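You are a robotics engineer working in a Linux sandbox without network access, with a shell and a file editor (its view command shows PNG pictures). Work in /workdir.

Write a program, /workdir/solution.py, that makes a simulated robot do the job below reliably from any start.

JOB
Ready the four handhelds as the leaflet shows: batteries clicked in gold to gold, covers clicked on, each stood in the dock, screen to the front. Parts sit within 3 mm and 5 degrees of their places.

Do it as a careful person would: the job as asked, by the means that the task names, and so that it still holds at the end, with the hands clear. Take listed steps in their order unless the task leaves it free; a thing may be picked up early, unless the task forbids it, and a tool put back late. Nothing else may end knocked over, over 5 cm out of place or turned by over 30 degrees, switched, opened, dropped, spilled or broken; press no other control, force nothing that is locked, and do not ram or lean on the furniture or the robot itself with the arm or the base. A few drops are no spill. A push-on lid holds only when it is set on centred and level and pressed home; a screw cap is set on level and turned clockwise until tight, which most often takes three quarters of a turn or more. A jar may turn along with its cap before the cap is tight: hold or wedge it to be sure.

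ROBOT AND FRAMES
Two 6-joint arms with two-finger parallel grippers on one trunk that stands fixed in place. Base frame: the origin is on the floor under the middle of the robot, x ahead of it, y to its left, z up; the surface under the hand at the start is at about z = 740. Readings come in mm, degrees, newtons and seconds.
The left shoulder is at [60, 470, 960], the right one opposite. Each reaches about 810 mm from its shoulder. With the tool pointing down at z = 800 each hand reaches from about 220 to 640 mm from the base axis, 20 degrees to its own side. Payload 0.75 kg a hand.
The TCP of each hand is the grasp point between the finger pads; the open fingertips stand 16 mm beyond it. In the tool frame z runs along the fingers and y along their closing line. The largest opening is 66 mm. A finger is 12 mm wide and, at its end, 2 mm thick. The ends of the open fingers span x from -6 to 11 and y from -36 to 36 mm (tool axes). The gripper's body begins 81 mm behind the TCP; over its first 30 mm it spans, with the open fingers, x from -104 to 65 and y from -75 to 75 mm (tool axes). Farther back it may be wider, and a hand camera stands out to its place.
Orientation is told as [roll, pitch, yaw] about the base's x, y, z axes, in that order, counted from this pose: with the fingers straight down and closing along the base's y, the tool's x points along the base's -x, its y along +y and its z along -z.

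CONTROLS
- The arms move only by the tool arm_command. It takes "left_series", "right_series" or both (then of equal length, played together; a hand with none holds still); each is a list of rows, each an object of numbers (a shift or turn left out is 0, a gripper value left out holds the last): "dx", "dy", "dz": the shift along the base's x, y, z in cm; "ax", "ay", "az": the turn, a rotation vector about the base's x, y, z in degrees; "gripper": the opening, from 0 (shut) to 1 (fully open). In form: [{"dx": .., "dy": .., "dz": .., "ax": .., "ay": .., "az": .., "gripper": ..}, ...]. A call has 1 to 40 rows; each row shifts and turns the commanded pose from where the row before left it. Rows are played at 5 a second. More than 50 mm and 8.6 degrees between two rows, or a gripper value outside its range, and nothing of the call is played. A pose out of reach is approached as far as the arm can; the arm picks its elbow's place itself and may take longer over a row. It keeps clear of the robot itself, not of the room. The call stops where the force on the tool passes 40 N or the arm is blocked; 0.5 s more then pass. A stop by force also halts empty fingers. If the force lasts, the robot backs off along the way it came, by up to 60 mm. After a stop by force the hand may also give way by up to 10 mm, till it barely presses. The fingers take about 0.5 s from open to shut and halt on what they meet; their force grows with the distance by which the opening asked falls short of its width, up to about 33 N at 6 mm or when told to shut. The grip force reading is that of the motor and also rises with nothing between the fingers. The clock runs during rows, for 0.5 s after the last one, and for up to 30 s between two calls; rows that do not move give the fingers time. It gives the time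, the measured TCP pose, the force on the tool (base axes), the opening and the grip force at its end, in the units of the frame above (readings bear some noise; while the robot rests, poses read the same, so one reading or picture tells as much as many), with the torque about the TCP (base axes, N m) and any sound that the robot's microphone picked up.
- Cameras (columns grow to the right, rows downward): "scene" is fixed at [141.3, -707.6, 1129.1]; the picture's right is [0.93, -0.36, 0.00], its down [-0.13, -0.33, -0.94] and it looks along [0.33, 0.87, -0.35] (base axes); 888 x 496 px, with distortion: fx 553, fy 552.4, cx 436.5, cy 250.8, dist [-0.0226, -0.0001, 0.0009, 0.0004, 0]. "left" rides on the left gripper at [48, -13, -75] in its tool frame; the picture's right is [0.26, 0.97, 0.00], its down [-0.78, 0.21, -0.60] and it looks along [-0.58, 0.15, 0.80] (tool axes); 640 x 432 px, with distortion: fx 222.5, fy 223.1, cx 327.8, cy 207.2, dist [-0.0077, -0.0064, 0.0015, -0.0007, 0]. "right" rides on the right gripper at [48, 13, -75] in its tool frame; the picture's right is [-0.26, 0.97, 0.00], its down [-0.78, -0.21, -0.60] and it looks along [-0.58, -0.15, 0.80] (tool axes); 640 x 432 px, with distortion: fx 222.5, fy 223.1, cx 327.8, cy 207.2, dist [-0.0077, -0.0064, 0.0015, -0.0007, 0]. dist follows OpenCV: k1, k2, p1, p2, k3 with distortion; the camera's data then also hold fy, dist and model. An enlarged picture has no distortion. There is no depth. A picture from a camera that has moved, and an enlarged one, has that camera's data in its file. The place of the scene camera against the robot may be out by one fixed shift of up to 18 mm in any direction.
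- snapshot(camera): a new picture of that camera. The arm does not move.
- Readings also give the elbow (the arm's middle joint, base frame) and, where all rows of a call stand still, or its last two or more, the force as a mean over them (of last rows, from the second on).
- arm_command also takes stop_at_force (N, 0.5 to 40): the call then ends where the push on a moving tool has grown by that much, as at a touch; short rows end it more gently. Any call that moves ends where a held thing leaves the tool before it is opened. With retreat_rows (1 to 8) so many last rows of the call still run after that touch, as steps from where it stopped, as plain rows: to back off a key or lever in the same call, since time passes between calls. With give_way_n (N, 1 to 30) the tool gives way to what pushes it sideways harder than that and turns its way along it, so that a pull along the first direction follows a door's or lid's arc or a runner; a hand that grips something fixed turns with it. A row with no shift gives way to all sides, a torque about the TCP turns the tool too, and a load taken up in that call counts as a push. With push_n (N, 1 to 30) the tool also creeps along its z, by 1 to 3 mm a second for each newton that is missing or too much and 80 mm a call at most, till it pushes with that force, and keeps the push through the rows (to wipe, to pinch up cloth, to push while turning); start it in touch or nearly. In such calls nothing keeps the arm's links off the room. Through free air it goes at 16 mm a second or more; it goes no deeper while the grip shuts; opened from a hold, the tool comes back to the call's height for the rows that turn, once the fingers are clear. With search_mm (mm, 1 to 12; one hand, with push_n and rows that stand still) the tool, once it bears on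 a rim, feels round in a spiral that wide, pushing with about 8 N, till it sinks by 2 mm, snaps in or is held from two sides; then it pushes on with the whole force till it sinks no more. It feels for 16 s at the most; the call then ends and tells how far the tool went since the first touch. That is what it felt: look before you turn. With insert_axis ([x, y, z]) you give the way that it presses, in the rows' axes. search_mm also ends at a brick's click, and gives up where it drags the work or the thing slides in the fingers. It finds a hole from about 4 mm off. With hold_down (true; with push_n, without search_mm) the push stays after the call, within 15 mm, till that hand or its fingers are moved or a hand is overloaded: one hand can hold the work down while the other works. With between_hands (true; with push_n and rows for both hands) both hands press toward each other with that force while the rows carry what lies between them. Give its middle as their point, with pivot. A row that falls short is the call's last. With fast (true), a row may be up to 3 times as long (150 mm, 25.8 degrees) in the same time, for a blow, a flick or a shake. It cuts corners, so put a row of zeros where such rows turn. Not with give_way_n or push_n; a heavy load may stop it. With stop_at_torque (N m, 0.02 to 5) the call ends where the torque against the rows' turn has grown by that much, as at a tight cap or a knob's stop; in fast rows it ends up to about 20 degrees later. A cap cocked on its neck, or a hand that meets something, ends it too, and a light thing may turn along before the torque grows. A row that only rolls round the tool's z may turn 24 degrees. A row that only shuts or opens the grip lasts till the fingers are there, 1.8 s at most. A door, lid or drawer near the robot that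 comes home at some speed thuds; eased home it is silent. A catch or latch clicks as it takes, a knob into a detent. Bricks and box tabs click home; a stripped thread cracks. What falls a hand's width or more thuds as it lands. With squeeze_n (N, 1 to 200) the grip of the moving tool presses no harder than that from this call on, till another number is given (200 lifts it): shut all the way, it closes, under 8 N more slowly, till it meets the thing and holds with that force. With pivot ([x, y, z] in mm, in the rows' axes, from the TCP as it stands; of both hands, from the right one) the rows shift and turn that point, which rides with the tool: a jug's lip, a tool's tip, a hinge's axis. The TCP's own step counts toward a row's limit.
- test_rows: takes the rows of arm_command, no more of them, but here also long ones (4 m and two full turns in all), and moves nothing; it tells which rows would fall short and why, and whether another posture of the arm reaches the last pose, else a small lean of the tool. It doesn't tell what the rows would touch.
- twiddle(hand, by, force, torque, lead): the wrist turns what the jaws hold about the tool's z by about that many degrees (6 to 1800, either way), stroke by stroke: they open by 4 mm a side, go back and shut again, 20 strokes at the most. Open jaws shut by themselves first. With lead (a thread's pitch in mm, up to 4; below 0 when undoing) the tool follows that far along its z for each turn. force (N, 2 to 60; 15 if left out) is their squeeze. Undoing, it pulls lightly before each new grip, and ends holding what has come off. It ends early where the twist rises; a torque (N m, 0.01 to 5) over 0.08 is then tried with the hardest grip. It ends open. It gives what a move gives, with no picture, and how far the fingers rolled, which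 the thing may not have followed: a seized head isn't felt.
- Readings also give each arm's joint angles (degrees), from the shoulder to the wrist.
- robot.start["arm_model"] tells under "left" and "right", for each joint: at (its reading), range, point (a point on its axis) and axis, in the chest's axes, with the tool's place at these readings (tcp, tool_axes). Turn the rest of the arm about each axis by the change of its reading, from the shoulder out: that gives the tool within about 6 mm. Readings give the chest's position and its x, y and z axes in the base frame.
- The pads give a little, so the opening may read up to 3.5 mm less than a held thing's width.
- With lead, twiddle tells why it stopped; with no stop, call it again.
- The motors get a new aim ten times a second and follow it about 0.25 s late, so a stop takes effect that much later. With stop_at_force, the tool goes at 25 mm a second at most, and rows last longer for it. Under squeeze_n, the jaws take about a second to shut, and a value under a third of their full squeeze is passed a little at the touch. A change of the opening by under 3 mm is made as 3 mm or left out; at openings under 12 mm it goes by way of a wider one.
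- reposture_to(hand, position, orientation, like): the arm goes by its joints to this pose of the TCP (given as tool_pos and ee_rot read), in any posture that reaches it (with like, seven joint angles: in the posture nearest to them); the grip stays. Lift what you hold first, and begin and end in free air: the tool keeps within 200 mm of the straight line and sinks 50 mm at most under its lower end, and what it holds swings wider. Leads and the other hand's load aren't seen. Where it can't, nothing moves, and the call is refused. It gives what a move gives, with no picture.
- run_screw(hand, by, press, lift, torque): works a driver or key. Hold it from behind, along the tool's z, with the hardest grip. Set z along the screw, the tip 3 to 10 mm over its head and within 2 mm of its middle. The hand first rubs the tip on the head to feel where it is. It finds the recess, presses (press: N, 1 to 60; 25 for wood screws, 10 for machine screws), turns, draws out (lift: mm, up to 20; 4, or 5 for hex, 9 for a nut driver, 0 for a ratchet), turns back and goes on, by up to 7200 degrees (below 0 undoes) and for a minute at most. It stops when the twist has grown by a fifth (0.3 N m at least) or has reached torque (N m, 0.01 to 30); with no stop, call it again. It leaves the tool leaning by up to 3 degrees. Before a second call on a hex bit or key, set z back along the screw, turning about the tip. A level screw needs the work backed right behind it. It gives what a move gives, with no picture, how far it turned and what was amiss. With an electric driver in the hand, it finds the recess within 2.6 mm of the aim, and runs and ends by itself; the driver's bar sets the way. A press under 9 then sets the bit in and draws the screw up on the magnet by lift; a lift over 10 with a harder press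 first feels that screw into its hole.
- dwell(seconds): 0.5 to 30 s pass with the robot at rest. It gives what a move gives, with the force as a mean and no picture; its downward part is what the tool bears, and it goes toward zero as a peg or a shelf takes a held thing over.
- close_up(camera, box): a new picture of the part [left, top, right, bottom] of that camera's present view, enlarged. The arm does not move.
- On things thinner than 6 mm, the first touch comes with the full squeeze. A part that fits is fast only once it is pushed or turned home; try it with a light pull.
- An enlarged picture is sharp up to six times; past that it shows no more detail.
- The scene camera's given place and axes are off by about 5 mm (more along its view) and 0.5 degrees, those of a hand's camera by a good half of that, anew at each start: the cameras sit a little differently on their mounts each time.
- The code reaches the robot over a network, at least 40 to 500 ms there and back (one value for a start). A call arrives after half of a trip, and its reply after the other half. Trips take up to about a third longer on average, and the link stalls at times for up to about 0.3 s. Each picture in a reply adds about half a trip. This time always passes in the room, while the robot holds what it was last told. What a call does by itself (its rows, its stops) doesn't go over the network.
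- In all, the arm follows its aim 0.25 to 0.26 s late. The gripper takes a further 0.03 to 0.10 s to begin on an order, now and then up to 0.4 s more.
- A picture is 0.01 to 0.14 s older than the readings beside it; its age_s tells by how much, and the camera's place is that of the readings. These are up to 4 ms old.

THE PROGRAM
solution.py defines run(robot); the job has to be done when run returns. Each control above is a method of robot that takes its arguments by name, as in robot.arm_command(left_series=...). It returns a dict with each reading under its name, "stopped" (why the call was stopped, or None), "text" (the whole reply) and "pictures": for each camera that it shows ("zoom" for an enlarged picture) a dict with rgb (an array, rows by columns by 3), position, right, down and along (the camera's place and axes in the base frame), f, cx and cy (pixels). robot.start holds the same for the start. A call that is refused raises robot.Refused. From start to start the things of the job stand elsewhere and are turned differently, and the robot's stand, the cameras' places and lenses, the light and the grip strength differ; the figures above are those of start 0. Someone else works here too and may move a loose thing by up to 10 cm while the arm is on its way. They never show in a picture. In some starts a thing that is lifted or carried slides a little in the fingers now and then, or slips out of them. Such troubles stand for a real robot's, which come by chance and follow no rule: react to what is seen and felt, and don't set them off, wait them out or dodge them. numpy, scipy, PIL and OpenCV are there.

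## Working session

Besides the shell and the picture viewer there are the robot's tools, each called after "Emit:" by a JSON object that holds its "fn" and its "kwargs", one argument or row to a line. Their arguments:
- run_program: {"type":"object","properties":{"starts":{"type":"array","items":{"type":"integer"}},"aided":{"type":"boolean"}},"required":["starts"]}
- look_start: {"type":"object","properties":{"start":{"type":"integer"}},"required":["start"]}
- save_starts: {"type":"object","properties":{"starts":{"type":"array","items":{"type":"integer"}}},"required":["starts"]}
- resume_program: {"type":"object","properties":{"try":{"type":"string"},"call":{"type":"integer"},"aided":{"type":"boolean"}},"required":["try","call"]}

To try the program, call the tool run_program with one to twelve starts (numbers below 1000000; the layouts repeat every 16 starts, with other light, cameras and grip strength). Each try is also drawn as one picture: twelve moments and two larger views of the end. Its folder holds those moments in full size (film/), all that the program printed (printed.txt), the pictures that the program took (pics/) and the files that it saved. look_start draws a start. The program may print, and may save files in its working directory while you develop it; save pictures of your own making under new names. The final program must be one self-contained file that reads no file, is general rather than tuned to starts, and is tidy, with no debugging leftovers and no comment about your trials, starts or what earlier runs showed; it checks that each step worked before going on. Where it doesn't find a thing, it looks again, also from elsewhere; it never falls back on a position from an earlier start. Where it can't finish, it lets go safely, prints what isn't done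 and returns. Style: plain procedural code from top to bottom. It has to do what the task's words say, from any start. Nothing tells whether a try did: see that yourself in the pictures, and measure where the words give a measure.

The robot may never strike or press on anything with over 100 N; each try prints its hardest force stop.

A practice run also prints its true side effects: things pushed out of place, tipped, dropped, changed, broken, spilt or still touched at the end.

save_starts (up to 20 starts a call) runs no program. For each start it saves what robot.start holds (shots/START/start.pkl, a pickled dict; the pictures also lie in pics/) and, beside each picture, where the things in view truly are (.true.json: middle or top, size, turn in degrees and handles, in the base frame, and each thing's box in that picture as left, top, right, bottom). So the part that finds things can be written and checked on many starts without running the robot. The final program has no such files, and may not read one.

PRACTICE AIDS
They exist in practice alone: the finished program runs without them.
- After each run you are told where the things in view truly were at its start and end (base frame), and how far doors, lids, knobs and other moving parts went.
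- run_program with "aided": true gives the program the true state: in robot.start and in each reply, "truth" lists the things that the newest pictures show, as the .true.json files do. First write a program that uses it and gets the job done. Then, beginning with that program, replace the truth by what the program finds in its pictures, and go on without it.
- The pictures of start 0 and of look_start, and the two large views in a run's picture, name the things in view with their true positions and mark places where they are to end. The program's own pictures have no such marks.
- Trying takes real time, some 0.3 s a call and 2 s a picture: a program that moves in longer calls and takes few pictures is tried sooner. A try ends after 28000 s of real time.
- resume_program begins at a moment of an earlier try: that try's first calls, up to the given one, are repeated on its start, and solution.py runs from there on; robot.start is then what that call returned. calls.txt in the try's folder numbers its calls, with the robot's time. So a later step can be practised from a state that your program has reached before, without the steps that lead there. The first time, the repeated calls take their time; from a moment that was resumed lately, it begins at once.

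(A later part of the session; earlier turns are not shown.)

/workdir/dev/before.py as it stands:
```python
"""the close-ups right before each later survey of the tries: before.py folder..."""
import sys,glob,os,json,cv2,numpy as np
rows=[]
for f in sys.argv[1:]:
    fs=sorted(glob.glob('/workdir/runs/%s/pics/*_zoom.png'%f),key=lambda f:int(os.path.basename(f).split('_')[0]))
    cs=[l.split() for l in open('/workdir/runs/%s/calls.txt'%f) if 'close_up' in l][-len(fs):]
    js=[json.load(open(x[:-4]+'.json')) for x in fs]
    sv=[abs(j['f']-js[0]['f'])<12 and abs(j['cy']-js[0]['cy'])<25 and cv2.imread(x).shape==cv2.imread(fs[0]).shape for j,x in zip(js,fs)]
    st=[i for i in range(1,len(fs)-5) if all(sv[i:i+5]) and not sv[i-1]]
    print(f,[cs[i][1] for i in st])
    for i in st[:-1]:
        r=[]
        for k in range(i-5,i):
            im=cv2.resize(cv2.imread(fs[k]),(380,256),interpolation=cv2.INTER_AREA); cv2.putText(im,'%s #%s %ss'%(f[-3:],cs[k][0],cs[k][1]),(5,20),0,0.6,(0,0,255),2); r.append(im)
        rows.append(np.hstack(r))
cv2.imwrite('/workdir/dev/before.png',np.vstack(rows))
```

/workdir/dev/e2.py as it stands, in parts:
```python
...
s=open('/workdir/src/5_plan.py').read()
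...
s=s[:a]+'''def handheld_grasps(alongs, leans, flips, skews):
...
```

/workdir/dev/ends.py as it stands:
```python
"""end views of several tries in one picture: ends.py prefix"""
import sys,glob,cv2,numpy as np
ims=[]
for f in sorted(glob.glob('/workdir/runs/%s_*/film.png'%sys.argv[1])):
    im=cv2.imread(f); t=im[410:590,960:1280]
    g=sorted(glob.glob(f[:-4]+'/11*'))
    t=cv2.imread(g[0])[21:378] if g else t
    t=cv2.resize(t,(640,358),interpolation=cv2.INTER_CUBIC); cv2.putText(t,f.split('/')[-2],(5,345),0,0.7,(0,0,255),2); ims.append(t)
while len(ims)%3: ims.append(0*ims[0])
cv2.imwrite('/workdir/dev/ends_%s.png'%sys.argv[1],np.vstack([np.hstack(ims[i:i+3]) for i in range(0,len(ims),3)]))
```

View /workdir/dev/before.png

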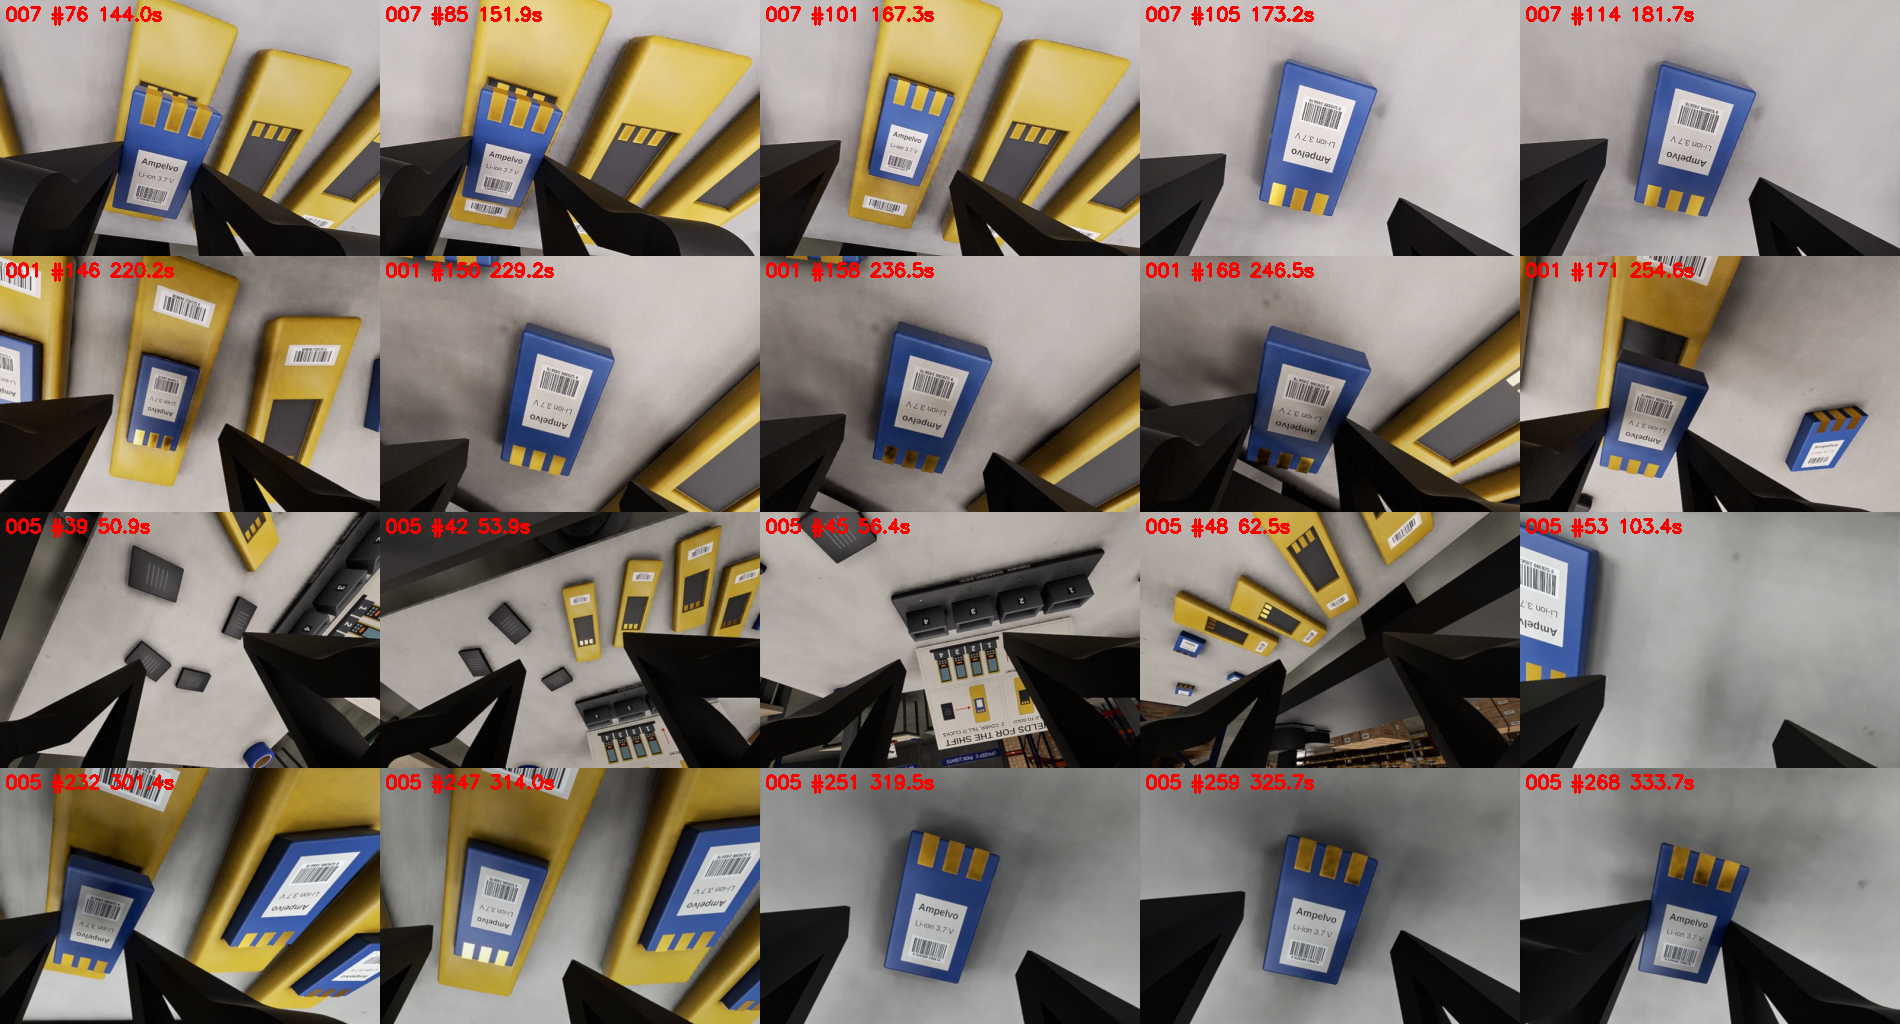

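Emit:
{"fn": "run_program", "kwargs": {
  "starts": [864008,864009,864010,864011,864012,864013,864014,864015]
}}

```text
start 864008: the program ran to its end; ended at 1347 s after 1035 calls; force stops 0; side effects: none; picture: runs/072_start864008/film.png
truly, at the start (base frame, mm): charging dock middle [475.0, -6.0, 771.0], turned -95.0 degrees; handheld middle [299.0, 232.0, 750.0], turned -97.0 degrees; handheld middle [272.0, 91.0, 750.0], turned -70.0 degrees; handheld middle [312.0, -35.0, 750.0], turned -88.0 degrees; handheld middle [264.0, -143.0, 750.0], turned -87.0 degrees; battery middle [316.0, 324.0, 747.0], turned -142.0 degrees; battery cover middle [242.0, -241.0, 746.0], turned -91.0 degrees; battery middle [205.0, 376.0, 747.0], turned 37.0 degrees; battery cover middle [265.0, -356.0, 746.0], turned -100.0 degrees; battery middle [516.0, 252.0, 747.0], turned -174.0 degrees; battery cover middle [416.0, -252.0, 746.0], turned -101.0 degrees; battery middle [409.0, 533.0, 747.0], turned 56.0 degrees; battery cover middle [391.0, -364.0, 746.0], turned -114.0 degrees; leaflet middle [704.0, 92.0, 873.0], turned -84.0 degrees
truly, at the end (base frame, mm): charging dock middle [475.0, -6.0, 771.0], turned -95.0 degrees; handheld middle [478.0, -139.0, 838.0], turned 85.0 degrees; handheld middle [486.0, -52.0, 838.0], turned 85.0 degrees; handheld middle [501.0, 124.0, 838.0], turned 85.0 degrees; handheld middle [494.0, 37.0, 838.0], turned 85.0 degrees; battery middle [491.0, -141.0, 841.0], turned 85.0 degrees; battery cover middle [511.0, 35.0, 840.0], turned 85.0 degrees; battery middle [507.0, 36.0, 841.0], turned 85.0 degrees; battery cover middle [503.0, -53.0, 840.0], turned -95.0 degrees; battery middle [499.0, -53.0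, 841.0], turned 85.0 degrees; battery cover middle [495.0, -141.0, 840.0], turned -95.0 degrees; battery middle [515.0, 123.0, 841.0], turned 85.0 degrees; battery cover middle [519.0, 123.0, 840.0], turned -95.0 degrees

start 864009: the program ran to its end; ended at 2475 s after 1658 calls; force stops 0; side effects: none; picture: runs/072_start864009/film.png
truly, at the start (base frame, mm): charging dock middle [513.0, -15.0, 771.0], turned -83.0 degrees; handheld middle [318.0, 117.0, 750.0], turned -101.0 degrees; handheld middle [343.0, 23.0, 750.0], turned -88.0 degrees; handheld middle [307.0, -63.0, 750.0], turned -99.0 degrees; handheld middle [303.0, -180.0, 750.0], turned -101.0 degrees; battery middle [255.0, 221.0, 747.0], turned 172.0 degrees; battery cover middle [302.0, -280.0, 746.0], turned 83.0 degrees; battery middle [369.0, 221.0, 747.0], turned 167.0 degrees; battery cover middle [282.0, -401.0, 746.0], turned -56.0 degrees; battery middle [514.0, 273.0, 747.0], turned -63.0 degrees; battery cover middle [556.0, -276.0, 746.0], turned -164.0 degrees; battery middle [380.0, 355.0, 747.0], turned 99.0 degrees; battery cover middle [510.0, -433.0, 746.0], turned -85.0 degrees
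truly, at the end (base frame, mm): charging dock middle [513.0, -15.0, 771.0], turned -83.0 degrees; handheld middle [534.0, -56.0, 838.0], turned 97.0 degrees; handheld middle [522.0, 31.0, 838.0], turned 97.0 degrees; handheld middle [511.0, 119.0, 838.0], turned 97.0 degrees; handheld middle [545.0, -144.0, 838.0], turned 97.0 degrees; battery middle [558.0, -142.0, 841.0], turned 98.0 degrees; battery cover middle [551.0, -54.0, 840.0], turned 97.0 degrees; battery middle [524.0, 121.0, 841.0], turned 97.0 degrees; battery cover middle [528.0, 121.0, 840.0], turned -83.0 degrees; battery middle [547.0, -54.0, 841.0], turned 97.0 degrees; battery cover middle [562.0, -142.0, 840.0], turned -83.0 degrees
Looking the table over again: the battery is not where it was.
Looking the table over again: the handheld is not where it was.
Looking the table over again: the right hand was stopped: stopped in row 30 (right hand): the held thing left the tool; the commanded pose is now the measured one.
Looking the table over again: the handheld is not where it was.
Looking the table over again: the handheld is not where it was.

start 864010: the program ran to its end; ended at 1237 s after 1071 calls; force stops 0; side effects: none; picture: runs/072_start864010/film.png
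truly, at the start (base frame, mm): charging dock middle [517.0, -97.0, 771.0], turned -84.0 degrees; handheld middle [308.0, 69.0, 750.0], turned -88.0 degrees; handheld middle [350.0, -38.0, 750.0], turned -81.0 degrees; handheld middle [351.0, -133.0, 750.0], turned -88.0 degrees; handheld middle [298.0, -214.0, 750.0], turned -85.0 degrees; battery middle [384.0, 371.0, 747.0], turned 3.0 degrees; battery cover middle [289.0, -296.0, 746.0], turned -102.0 degrees; battery middle [617.0, 251.0, 747.0], turned -15.0 degrees; battery cover middle [322.0, -388.0, 746.0], turned -107.0 degrees; battery middle [433.0, 176.0, 747.0], turned -137.0 degrees; battery cover middle [570.0, -354.0, 746.0], turned -79.0 degrees; battery middle [271.0, 200.0, 747.0], turned 156.0 degrees; battery cover middle [471.0, -484.0, 746.0], turned -105.0 degrees
truly, at the end (base frame, mm): charging dock middle [517.0, -97.0, 771.0], turned -84.0 degrees; handheld middle [545.0, -227.0, 838.0], turned 96.0 degrees; handheld middle [527.0, -52.0, 838.0], turned 96.0 degrees; handheld middle [518.0, 37.0, 838.0], turned 96.0 degrees; handheld middle [536.0, -139.0, 838.0], turned 96.0 degrees; battery middle [549.0, -138.0, 841.0], turned 96.0 degrees; battery cover middle [536.0, 38.0, 840.0], turned -84.0 degrees; battery cover middle [553.0, -137.0, 840.0], turned 96.0 degrees; battery middle [558.0, -226.0, 841.0], turned 96.0 degrees; battery cover middle [562.0, -226.0, 840.0], turned 96.0 degrees; battery middle [541.0, -51.0, 841.0], turned 96.0 degrees; battery cover middle [545.0, -51.0, 840.0], turned -84.0 degrees
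Looking the table over again: the cover is not where it was.

start 864011: the program ran to its end; ended at 1442 s after 1135 calls; force stops 0; side effects: none; picture: runs/072_start864011/film.png
truly, at the start (base frame, mm): charging dock middle [539.0, 2.0, 771.0], turned -103.0 degrees; handheld middle [337.0, 159.0, 750.0], turned -91.0 degrees; handheld middle [326.0, 79.0, 750.0], turned -89.0 degrees; handheld middle [305.0, -32.0, 750.0], turned -82.0 degrees; handheld middle [352.0, -118.0, 750.0], turned -90.0 degrees; battery middle [387.0, 519.0, 747.0], turned -71.0 degrees; battery cover middle [307.0, -229.0, 746.0], turned -83.0 degrees; battery middle [359.0, 377.0, 747.0], turned -90.0 degrees; battery cover middle [279.0, -359.0, 746.0], turned -98.0 degrees; battery middle [487.0, 345.0, 747.0], turned 139.0 degrees; battery cover middle [455.0, -252.0, 746.0], turned -78.0 degrees; battery middle [456.0, 261.0, 747.0], turned 25.0 degrees; battery cover middle [371.0, -343.0, 746.0], turned 39.0 degrees
truly, at the end (base frame, mm): charging dock middle [539.0, 2.0, 771.0], turned -103.0 degrees; handheld middle [525.0, -131.0, 838.0], turned 77.0 degrees; handheld middle [544.0, -44.0, 838.0], turned 77.0 degrees; handheld middle [563.0, 42.0, 838.0], turned 77.0 degrees; handheld middle [582.0, 128.0, 838.0], turned 77.0 degrees; battery middle [595.0, 125.0, 841.0], turned 77.0 degrees; battery cover middle [542.0, -135.0, 840.0], turned -103.0 degrees; battery middle [557.0, -47.0, 841.0], turned 77.0 degrees; battery cover middle [599.0, 124.0, 840.0], turned -103.0 degrees; battery cover middle [580.0, 38.0, 840.0], turned -103.0 degrees; battery middle [538.0, -134.0, 841.0], turned 77.0 degrees; battery cover middle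 [561.0, -48.0, 840.0], turned 77.0 degrees
Looking the table over again: the left hand was stopped: stopped in row 3 (left hand): the held thing left the tool; the commanded pose is now the measured one.
Looking the table over again: the right hand was stopped: stopped in row 13 (right hand): the held thing left the tool; the commanded pose is now the measured one.
Looking the table over again: the right hand was stopped: stopped in row 4 (right hand): the held thing left the tool; the commanded pose is now the measured one.

start 864012: the program ran to its end; ended at 1489 s after 1141 calls; force stops 0; side effects: none; picture: runs/072_start864012/film.png
truly, at the start (base frame, mm): charging dock middle [643.0, 102.0, 771.0], turned -102.0 degrees; handheld middle [432.0, 270.0, 750.0], turned -80.0 degrees; handheld middle [450.0, 170.0, 750.0], turned -80.0 degrees; handheld middle [428.0, 69.0, 750.0], turned -90.0 degrees; handheld middle [411.0, -49.0, 750.0], turned -114.0 degrees; battery middle [460.0, 608.0, 747.0], turned 71.0 degrees; battery cover middle [419.0, -161.0, 746.0], turned -94.0 degrees; battery middle [360.0, 589.0, 747.0], turned 50.0 degrees; battery cover middle [428.0, -270.0, 746.0], turned -110.0 degrees; battery middle [675.0, 344.0, 747.0], turned -107.0 degrees; battery cover middle [643.0, -180.0, 746.0], turned 38.0 degrees; battery middle [558.0, 417.0, 747.0], turned 23.0 degrees; battery cover middle [622.0, -276.0, 746.0], turned -66.0 degrees
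truly, at the end (base frame, mm): charging dock middle [643.0, 102.0, 771.0], turned -102.0 degrees; handheld middle [631.0, -31.0, 838.0], turned 78.0 degrees; handheld middle [649.0, 56.0, 838.0], turned 78.0 degrees; handheld middle [667.0, 142.0, 838.0], turned 78.0 degrees; handheld middle [685.0, 228.0, 838.0], turned 78.0 degrees; battery middle [680.0, 140.0, 841.0], turned 78.0 degrees; battery cover middle [648.0, -35.0, 840.0], turned -102.0 degrees; battery middle [644.0, -34.0, 841.0], turned 78.0 degrees; battery cover middle [666.0, 53.0, 840.0], turned 78.0 degrees; battery middle [698.0, 226.0, 841.0], turned 78.0 degrees; battery cover middle [684.0, 139.0, 840.0], turned 78.0 degrees; battery cover middle [702.0, 225.0, 840.0], turned 78.0 degrees
Looking the table over again: the cover lies another way round.

start 864013: the program ran to its end; ended at 1460 s after 1042 calls; force stops 0; side effects: none; picture: runs/072_start864013/film.png
truly, at the start (base frame, mm): charging dock middle [593.0, -52.0, 771.0], turned -94.0 degrees; handheld middle [377.0, 164.0, 750.0], turned -93.0 degrees; handheld middle [392.0, 33.0, 750.0], turned 91.0 degrees; handheld middle [396.0, -72.0, 750.0], turned -89.0 degrees; handheld middle [375.0, -183.0, 750.0], turned -73.0 degrees; battery middle [406.0, 411.0, 747.0], turned -113.0 degrees; battery cover middle [329.0, -302.0, 746.0], turned -15.0 degrees; battery middle [323.0, 402.0, 747.0], turned -155.0 degrees; battery cover middle [382.0, -438.0, 746.0], turned -83.0 degrees; battery middle [386.0, 246.0, 747.0], turned 170.0 degrees; battery cover middle [524.0, -287.0, 746.0], turned -85.0 degrees; battery middle [618.0, 336.0, 747.0], turned -3.0 degrees; battery cover middle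 [595.0, -394.0, 746.0], turned -112.0 degrees
truly, at the end (base frame, mm): charging dock middle [593.0, -52.0, 771.0], turned -94.0 degrees; handheld middle [599.0, -185.0, 838.0], turned 86.0 degrees; handheld middle [605.0, -98.0, 838.0], turned 86.0 degrees; handheld middle [618.0, 79.0, 838.0], turned 86.0 degrees; handheld middle [612.0, -9.0, 838.0], turned 86.0 degrees; battery middle [618.0, -99.0, 841.0], turned 86.0 degrees; battery cover middle [629.0, -10.0, 840.0], turned 86.0 degrees; battery middle [631.0, 78.0, 841.0], turned 86.0 degrees; battery cover middle [616.0, -187.0, 840.0], turned -94.0 degrees; battery middle [612.0, -186.0, 841.0], turned 86.0 degrees; battery cover middle [635.0, 78.0, 840.0], turned -94.0 degrees; battery middle [625.0, -10.0, 841.0], turned 86.0 degrees

start 864014: the program ran to its end; ended at 1417 s after 1114 calls; force stops 0; side effects: none; picture: runs/072_start864014/film.png
truly, at the start (base frame, mm): charging dock middle [485.0, 69.0, 771.0], turned -91.0 degrees; handheld middle [321.0, 301.0, 750.0], turned -121.0 degrees; handheld middle [302.0, 140.0, 750.0], turned -104.0 degrees; handheld middle [335.0, 12.0, 750.0], turned -95.0 degrees; handheld middle [321.0, -67.0, 750.0], turned -90.0 degrees; battery middle [364.0, 463.0, 747.0], turned -118.0 degrees; battery cover middle [250.0, -160.0, 746.0], turned 49.0 degrees; battery middle [280.0, 476.0, 747.0], turned 24.0 degrees; battery cover middle [395.0, -367.0, 746.0], turned -90.0 degrees; battery middle [591.0, 326.0, 747.0], turned 162.0 degrees; battery cover middle [474.0, -249.0, 746.0], turned -80.0 degrees; battery middle [483.0, 387.0, 747.0], turned 16.0 degrees; battery cover middle [372.0, -279.0, 746.0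], turned -93.0 degrees; leaflet middle [699.0, 21.0, 873.0], turned -97.0 degrees
truly, at the end (base frame, mm): charging dock middle [485.0, 69.0, 771.0], turned -91.0 degrees; handheld middle [498.0, -64.0, 838.0], turned 89.0 degrees; handheld middle [499.0, 24.0, 838.0], turned 89.0 degrees; handheld middle [500.0, 112.0, 838.0], turned 89.0 degrees; handheld middle [502.0, 201.0, 838.0], turned 89.0 degrees; battery middle [511.0, -64.0, 841.0], turned 89.0 degrees; battery cover middle [515.0, -64.0, 840.0], turned 89.0 degrees; battery middle [515.0, 200.0, 841.0], turned 89.0 degrees; battery cover middle [518.0, 112.0, 840.0], turned -91.0 degrees; battery middle [512.0, 24.0, 841.0], turned 89.0 degrees; battery cover middle [519.0, 200.0, 840.0], turned -91.0 degrees; battery cover middle [517.0, 24.0, 840.0], turned -91.0 degrees
Looking the table over again: the handheld is not where it was.

start 864015: the program ran to its end; ended at 1049 s after 944 calls; force stops 0; side effects: none; picture: runs/072_start864015/film.png
truly, at the start (base frame, mm): charging dock middle [490.0, -78.0, 771.0], turned -86.0 degrees; handheld middle [331.0, 121.0, 750.0], turned -98.0 degrees; handheld middle [311.0, 27.0, 750.0], turned -92.0 degrees; handheld middle [299.0, -62.0, 750.0], turned -82.0 degrees; handheld middle [262.0, -178.0, 750.0], turned -87.0 degrees; battery middle [475.0, 175.0, 747.0], turned -43.0 degrees; battery cover middle [261.0, -278.0, 746.0], turned -99.0 degrees; battery middle [303.0, 390.0, 747.0], turned 138.0 degrees; battery cover middle [231.0, -397.0, 746.0], turned 130.0 degrees; battery middle [299.0, 277.0, 747.0], turned 14.0 degrees; battery cover middle [358.0, -311.0, 746.0], turned 118.0 degrees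; battery middle [622.0, 292.0, 747.0], turned -178.0 degrees; battery cover middle [478.0, -402.0, 746.0], turned -79.0 degrees
truly, at the end (base frame, mm): charging dock middle [490.0, -78.0, 771.0], turned -86.0 degrees; handheld middle [508.0, -120.0, 838.0], turned 94.0 degrees; handheld middle [515.0, -208.0, 838.0], turned 94.0 degrees; handheld middle [495.0, 55.0, 838.0], turned 94.0 degrees; handheld middle [502.0, -32.0, 838.0], turned 94.0 degrees; battery middle [521.0, -119.0, 841.0], turned 94.0 degrees; battery cover middle [532.0, -207.0, 840.0], turned -86.0 degrees; battery middle [508.0, 56.0, 841.0], turned 94.0 degrees; battery cover middle [525.0, -119.0, 840.0], turned 94.0 degrees; battery middle [528.0, -207.0, 841.0], turned 94.0 degrees; battery cover middle [512.0, 57.0, 840.0], turned 94.0 degrees; battery middle [515.0, -31.0, 841.0], turned 94.0 degrees; battery cover middle [519.0, -31.0, 840.0], turned -86.0 degrees
```

```bash
cd /workdir; python3 dev/ends.py 072; python3 dev/before.py 072_start864009; cat dev/span.py; sed -n 112,132p runs/071_start864007/calls.txt
```

```text
072_start864009 ['125.8', '758.7', '1287.0', '1519.7', '1723.2', '1944.9', '2064.3', '2407.2']
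"""close-ups of a try between two times: span.py folder t0 t1"""
import sys,glob,os,cv2,numpy as np
f=sys.argv[1]; t0,t1=map(float,sys.argv[2:4]); W=int(sys.argv[4]) if len(sys.argv)>4 else 380; C=1920//W
fs=sorted(glob.glob('/workdir/runs/%s/pics/*_zoom.png'%f),key=lambda f:int(os.path.basename(f).split('_')[0]))
cs=[l.split() for l in open('/workdir/runs/%s/calls.txt'%f) if 'close_up' in l]
ims=[]
for c,x in zip(cs[-len(fs):],fs):
    if t0<=float(c[1])<=t1:
        im=cv2.resize(cv2.imread(x),(W,W*432//640),interpolation=cv2.INTER_AREA); cv2.putText(im,'#%s %ss'%(c[0],c[1]),(5,20),0,0.6,(0,0,255),2); ims.append(im)
while len(ims)%C: ims.append(0*ims[0])
cv2.imwrite('/workdir/dev/span.png',np.vstack([np.hstack(ims[i:i+C]) for i in range(0,len(ims),C)])); print(len(ims))
112 180.3 s arm_command
113 181.5 s dwell
114 181.7 s close_up
115 182.8 s arm_command
116 183.7 s arm_command
117 184.5 s arm_command
118 185.4 s arm_command
119 186.3 s arm_command
120 187.2 s arm_command
121 188.7 s arm_command
122 190.1 s arm_command
123 191.6 s arm_command
124 197.3 s arm_command
125 198.4 s arm_command
126 199.3 s arm_command
127 200.5 s dwell
128 200.7 s close_up
129 202.7 s arm_command
130 203.8 s dwell
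131 204.0 s close_up
132 206.0 s arm_command
```

View /workdir/dev/ends_072.png

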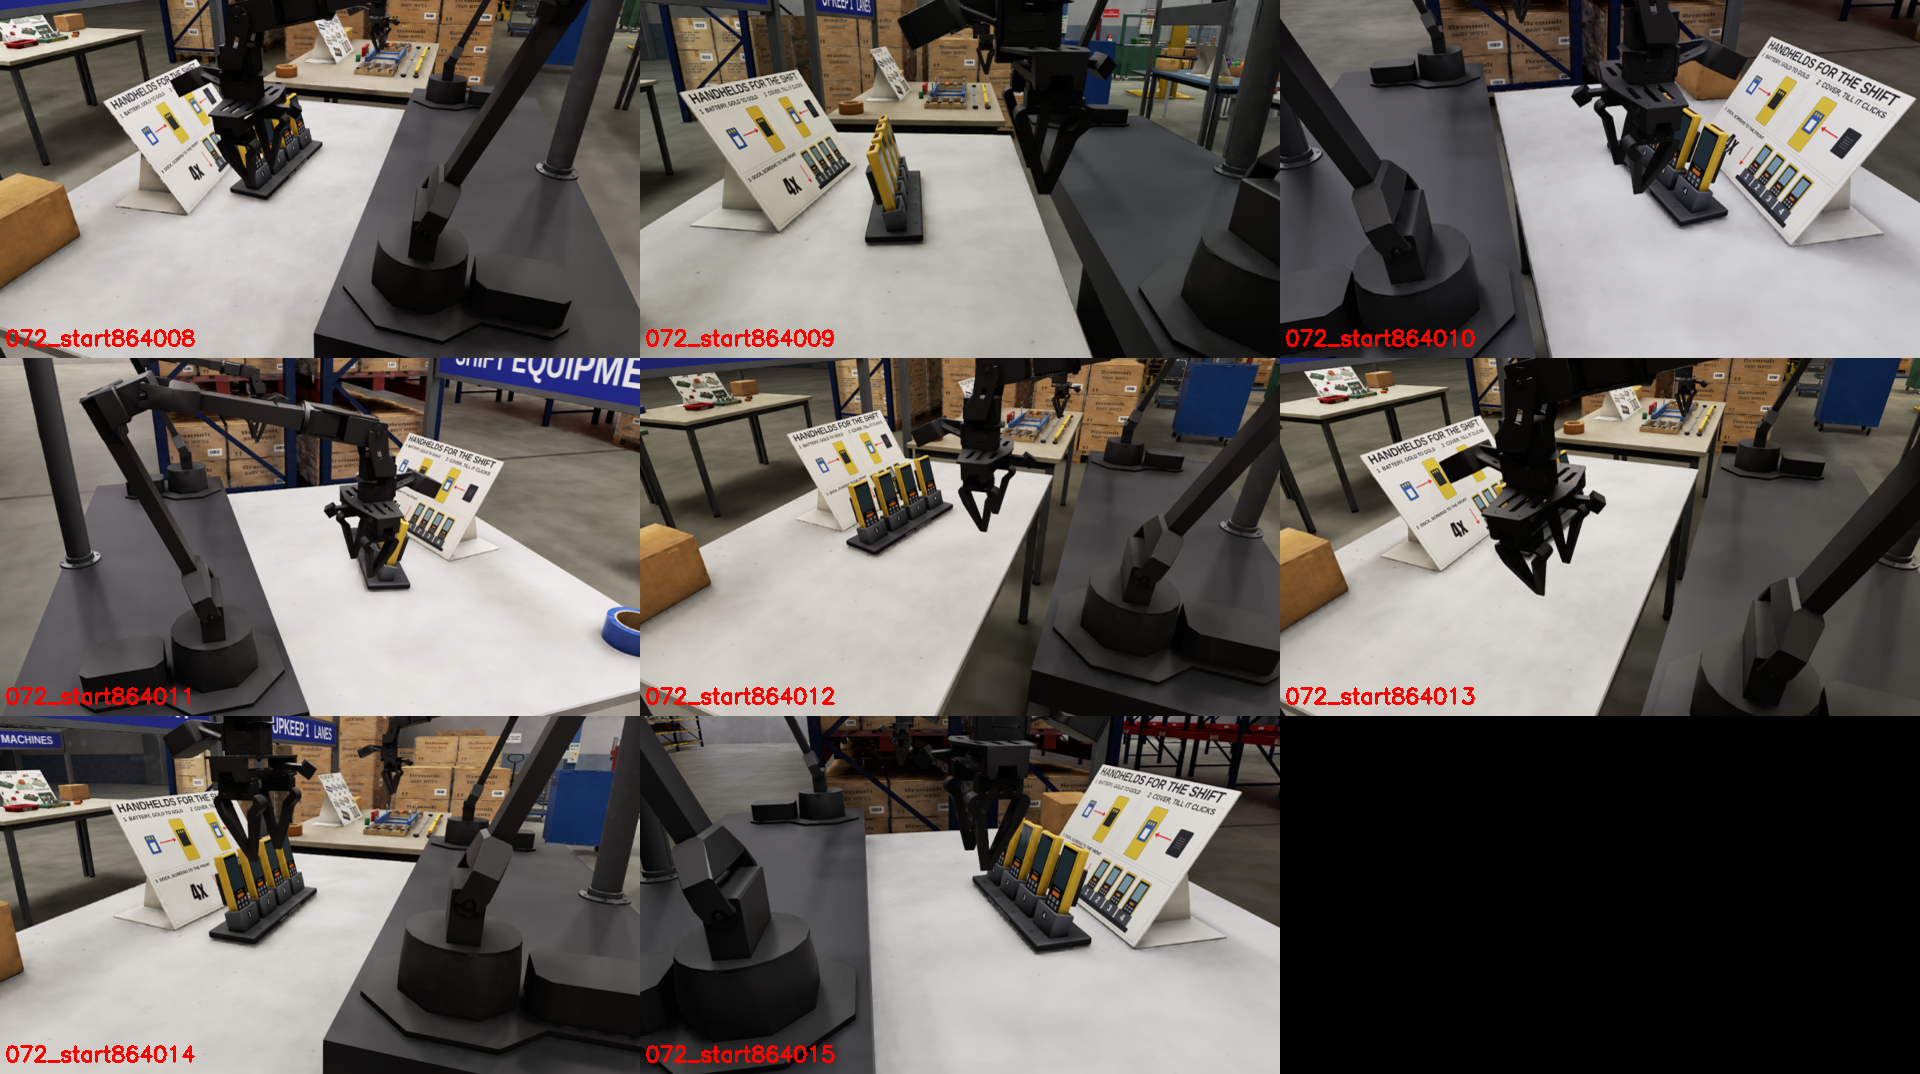

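View /workdir/dev/before.png

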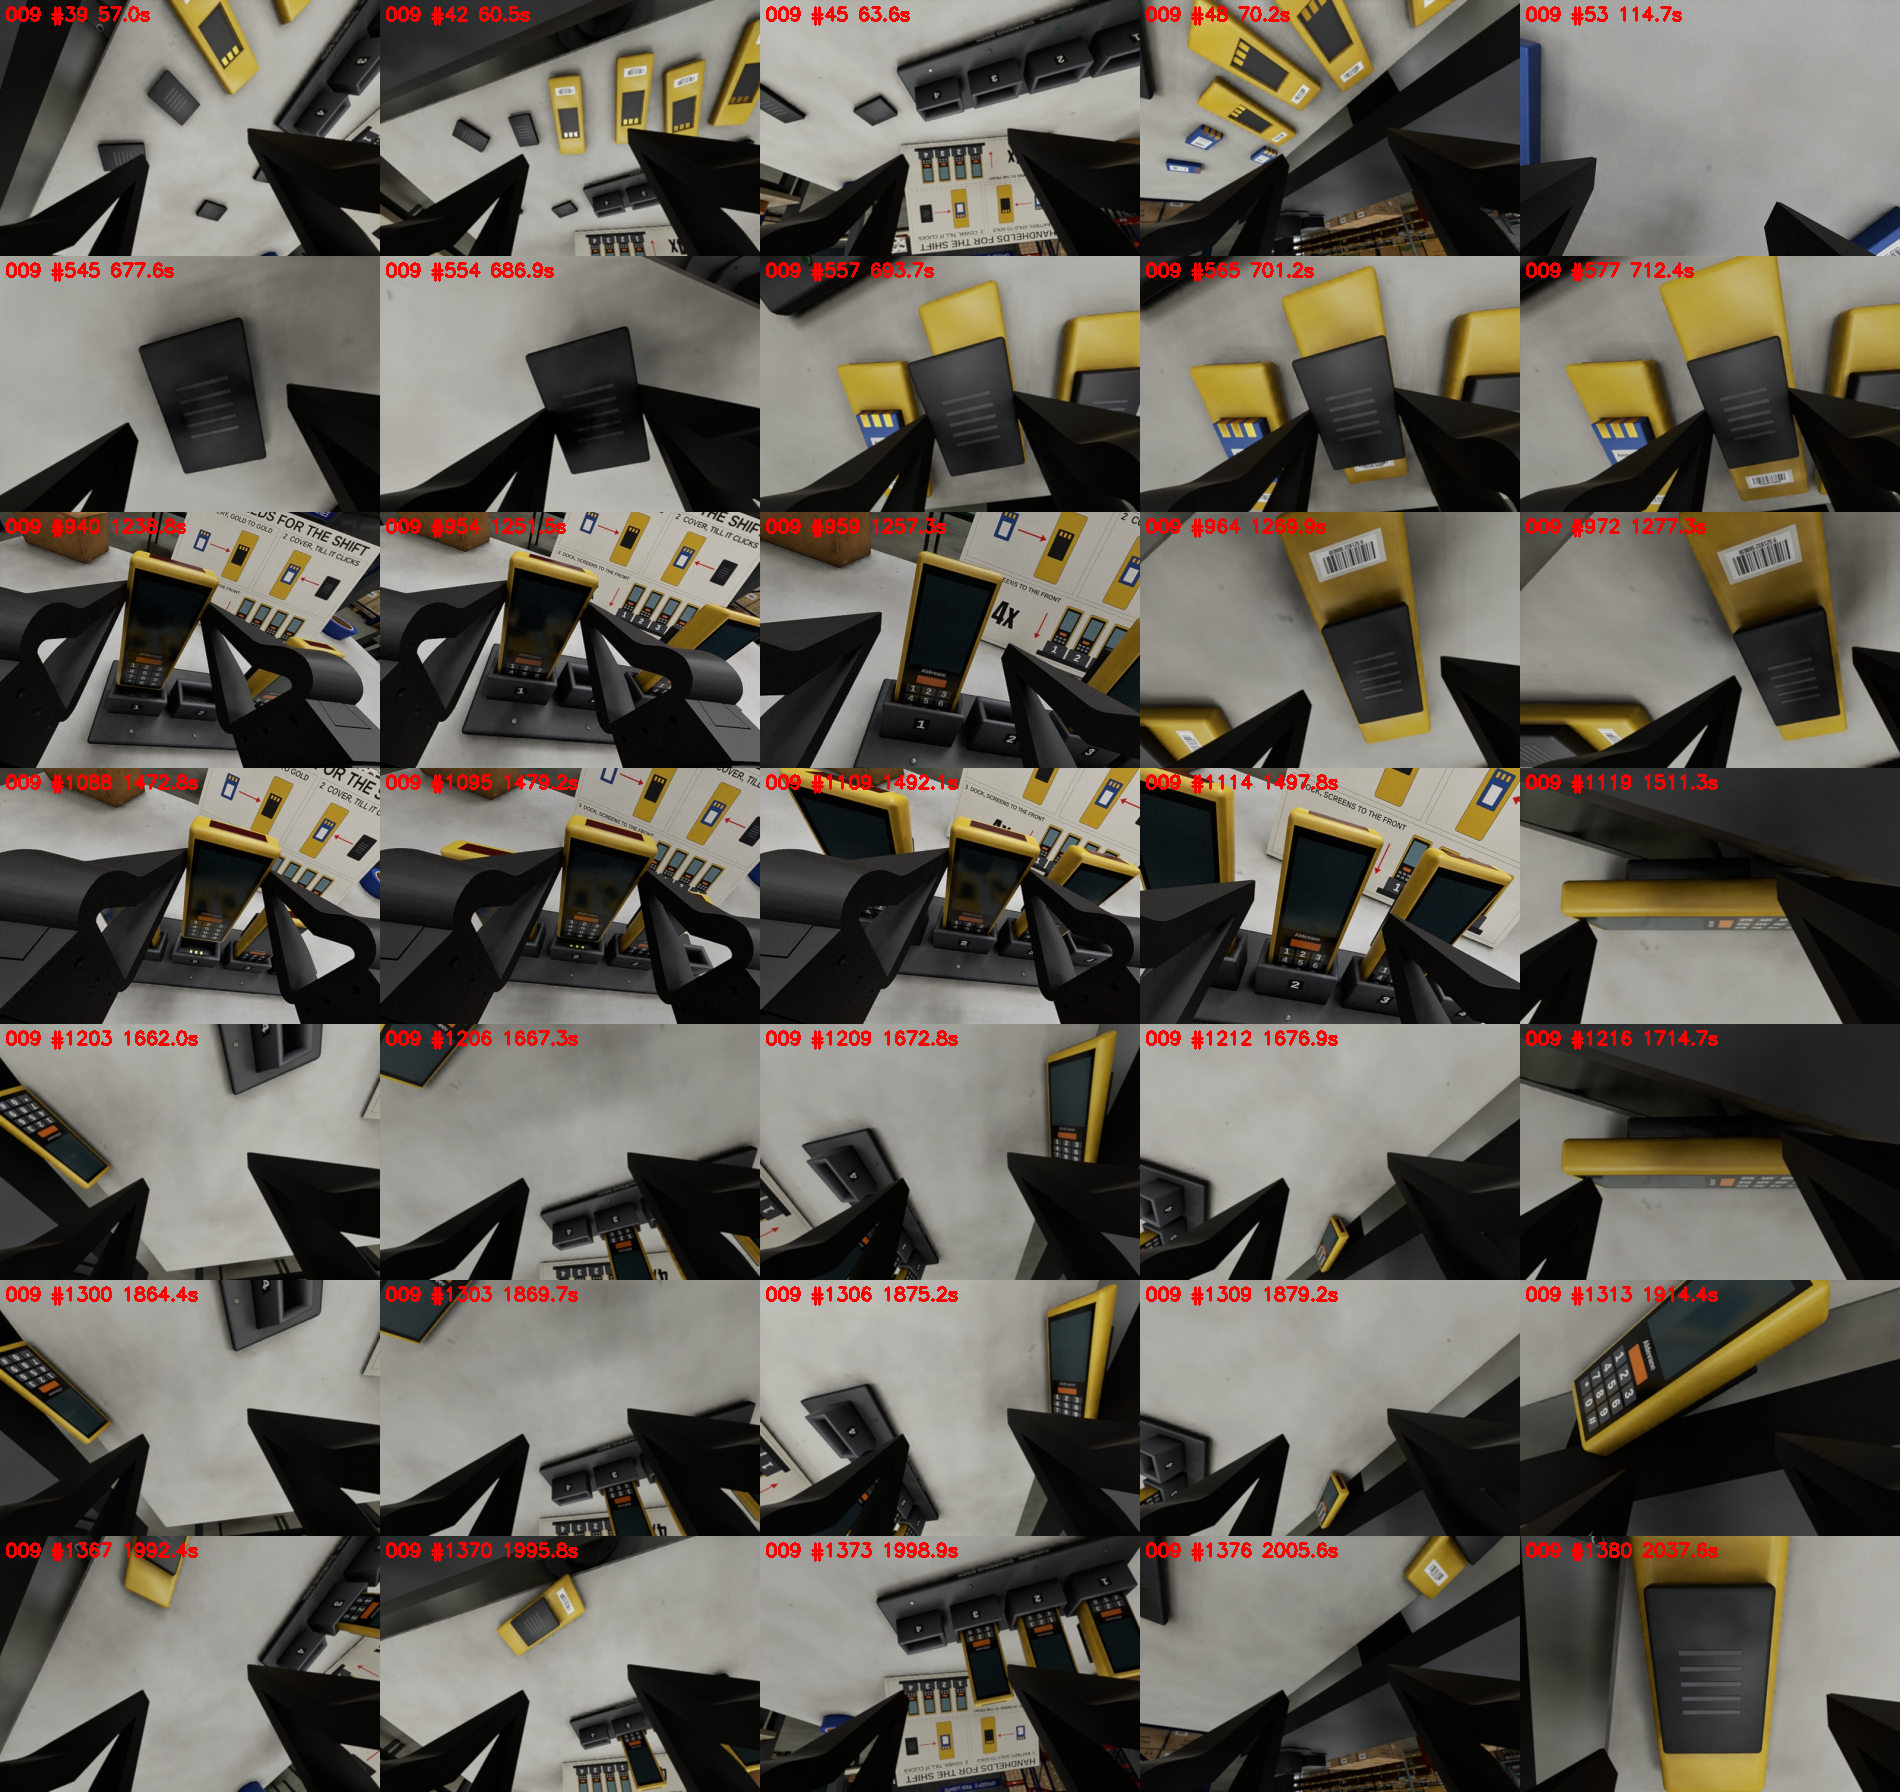

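```bash
cd /workdir; python3 dev/span.py 072_start864009 1395 1475 320; cp dev/span.png dev/s1.png; python3 dev/span.py 071_start864007 0 9 320; cp dev/span.png dev/s2.png; python3 dev/span.py 071_start864007 200 208 320; python3 - <<'E'
import cv2,numpy as np
a,b,c=[cv2.imread('/workdir/dev/%s.png'%n) for n in('s1','s2','span')]
cv2.imwrite('/workdir/dev/v.png',np.vstack([a,np.hstack([b[:216,:960],c[:216,:960]])]))
D={0:((588,170,107),[(534,290),(560,207),(587,123),(613,40)]),1:((492,-13,-98),[(489,-147),(501,-59),(513,29),(524,115)]),2:((557,74,-105),[(537,-58),(606,197),(560,27),(583,112)]),
3:((534,-3,-93),[(542,-136),(547,-49),(552,40),(557,128)]),4:((507,63,-77),[(551,-63),(492,195),(531,23),(511,109)]),5:((560,0,-86),[(586,-131),(579,-44),(572,45),(565,132)]),
6:((544,43,-103),[(549,-2),(529,-89),(589,168),(569,83)]),7:((536,6,-103),[(521,-126),(541,-40),(580,131),(560,46)]),8:((475,-6,-95),[(478,-139),(486,-52),(501,124),(494,37)]),
9:((513,-15,-83),[(534,-56),(522,31),(511,119),(545,-144)]),10:((517,-97,-84),[(545,-227),(527,-52),(518,37),(536,-139)]),11:((539,2,-103),[(525,-131),(544,-44),(563,42),(582,128)]),
12:((643,102,-102),[(631,-31),(649,56),(667,142),(685,228)]),13:((593,-52,-94),[(599,-185),(605,-98),(618,79),(612,-9)]),14:((485,69,-91),[(498,-64),(499,24),(500,112),(502,201)]),15:((490,-78,-86),[(508,-120),(515,-208),(495,55),(502,-32)])}
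for k,((x,y,t),H) in D.items():
    t=np.radians(t); R=np.array([[np.cos(t),np.sin(t)],[-np.sin(t),np.cos(t)]]); L=(np.array(H)-[x,y])@R.T; L=L[L[:,0].argsort()]
    print(k,np.round(L[:,0]-88*(np.arange(4)-1.5),1),np.round(L[:,1],1))
E
```

```text
12
6
0 [ 0.4 -0.7 -0.4 -1.5] [14.1 14.7 16.  16.6]
1 [ 0.8 -0.5  0.3  1.1] [13.9 15.  15.3 15.7]
2 [0.5 0.6 0.6 0.7] [15.5 15.3 15.1 14.8]
3 [-0.   0.1  1.3  0.4] [16.1 15.7 15.4 14.9]
4 [0.  0.1 0.4 0.7] [15.1 14.2 14.4 14.5]
5 [ 0.7 -0.1  1.2  0.5] [14.2 15.1 15.9 16.8]
6 [ 0.1 -0.6 -1.3 -0. ] [15.7 15.4 15.  15.1]
7 [ 0.3 -0.4 -0.3 -0. ] [14.8 14.4 15.2 15.1]
8 [ 0.2 -0.5  0.9  0.2] [14.6 15.2 15.  14.6]
9 [-1.2 -0.6 -0.7 -0.1] [14.3 14.5 15.8 16. ]
10 [-1.2  0.3 -0.2  0.2] [15.  14.6 14.5 14.3]
11 [-0.4 -0.4 -0.3  0.7] [13.6 14.4 15.2 16.3]
12 [ 0.  -0.1 -0.3  0.6] [14.9 15.2 15.4 15.9]
13 [-0.4 -0.2  1.1  0.3] [15.8 16.  15.2 15.3]
14 [-0.3  0.7  0.7  0.8] [14.7 14.2 14.8 15.3]
15 [-0.3 -1.1 -0.8 -0.6] [14.3 15.2 15.  15.9]Traceback (most recent call last):
  File "/workdir/dev/span.py", line 11, in <module>
    cv2.imwrite('/workdir/dev/span.png',np.vstack([np.hstack(ims[i:i+C]) for i in range(0,len(ims),C)])); print(len(ims))
                                        ~~~~~~~~~^^^^^^^^^^^^^^^^^^^^^^^^^^^^^^^^^^^^^^^^^^^^^^^^^^^^^^
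    return _nx.concatenate(arrs, 0, dtype=dtype, casting=casting)
           ~~~~~~~~~~~~~~~^^^^^^^^^^^^^^^^^^^^^^^^^^^^^^^^^^^^^^^
ValueError: need at least one array to concatenate
```

View /workdir/dev/v.png

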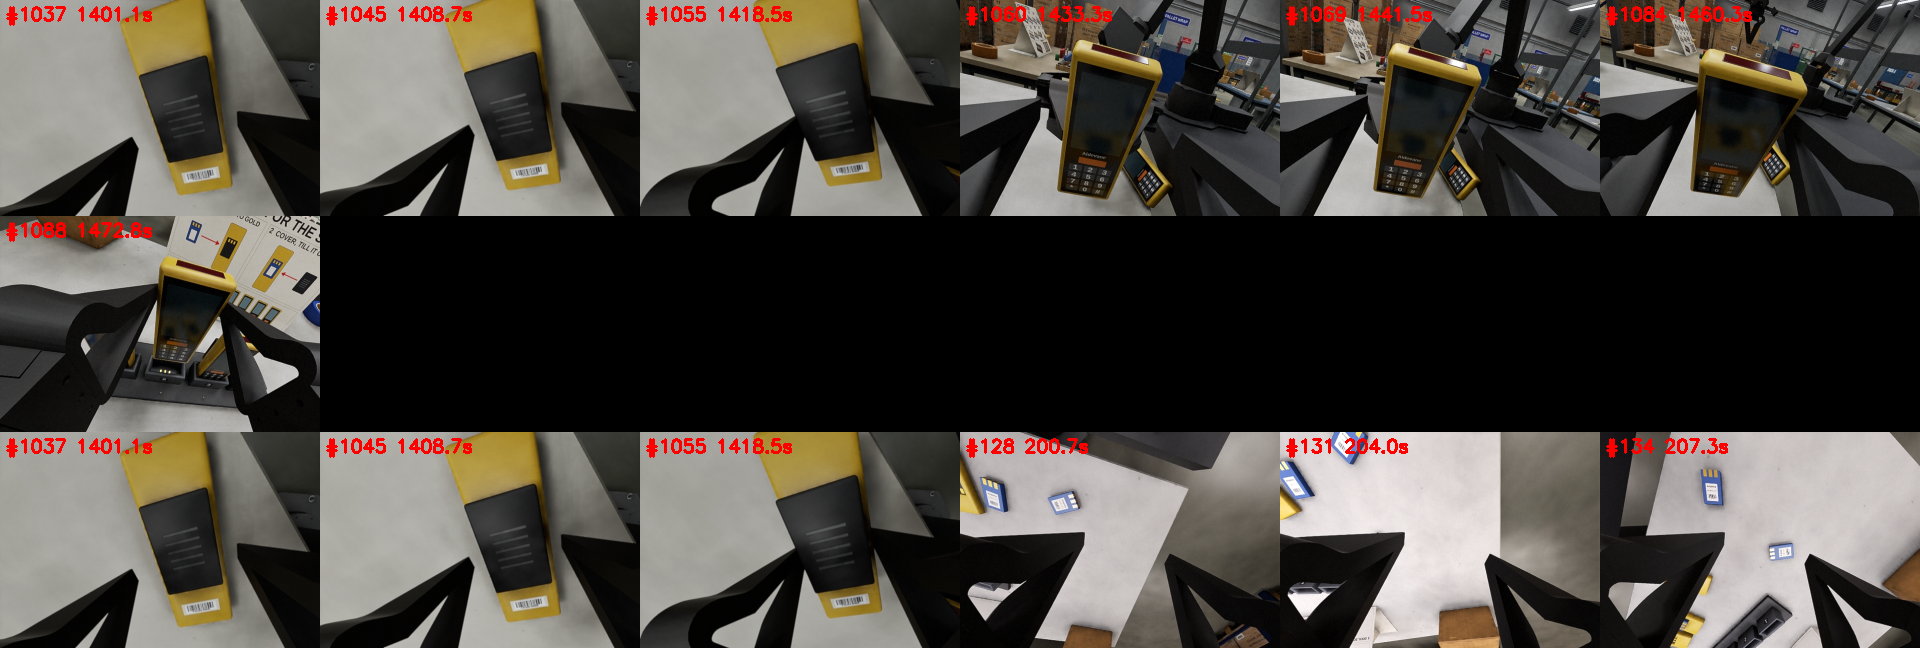

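```bash
cd /workdir; python3 - <<'E'
import glob,os,cv2,numpy as np
f='071_start864007'
fs=sorted(glob.glob('runs/%s/pics/*_zoom.png'%f),key=lambda f:int(os.path.basename(f).split('_')[0]))
cs=[l.split() for l in open('runs/%s/calls.txt'%f) if 'close_up' in l]
print(len(fs),len(cs)); k=[c[0] for c in cs].index('128')
cv2.imwrite('dev/v.png',np.vstack([np.hstack([cv2.resize(cv2.imread(fs[s+i]),(480,286),interpolation=cv2.INTER_AREA) for i in range(4)]) for s in (0,k)]))
E
cmp solution.py dev/main_071.py && echo same; grep -n "open(\|pickle\|import \|truth" solution.py
```

```text
147 147
same
6:from itertools import combinations, islice, permutations, product
8:import cv2
9:import numpy as np
```

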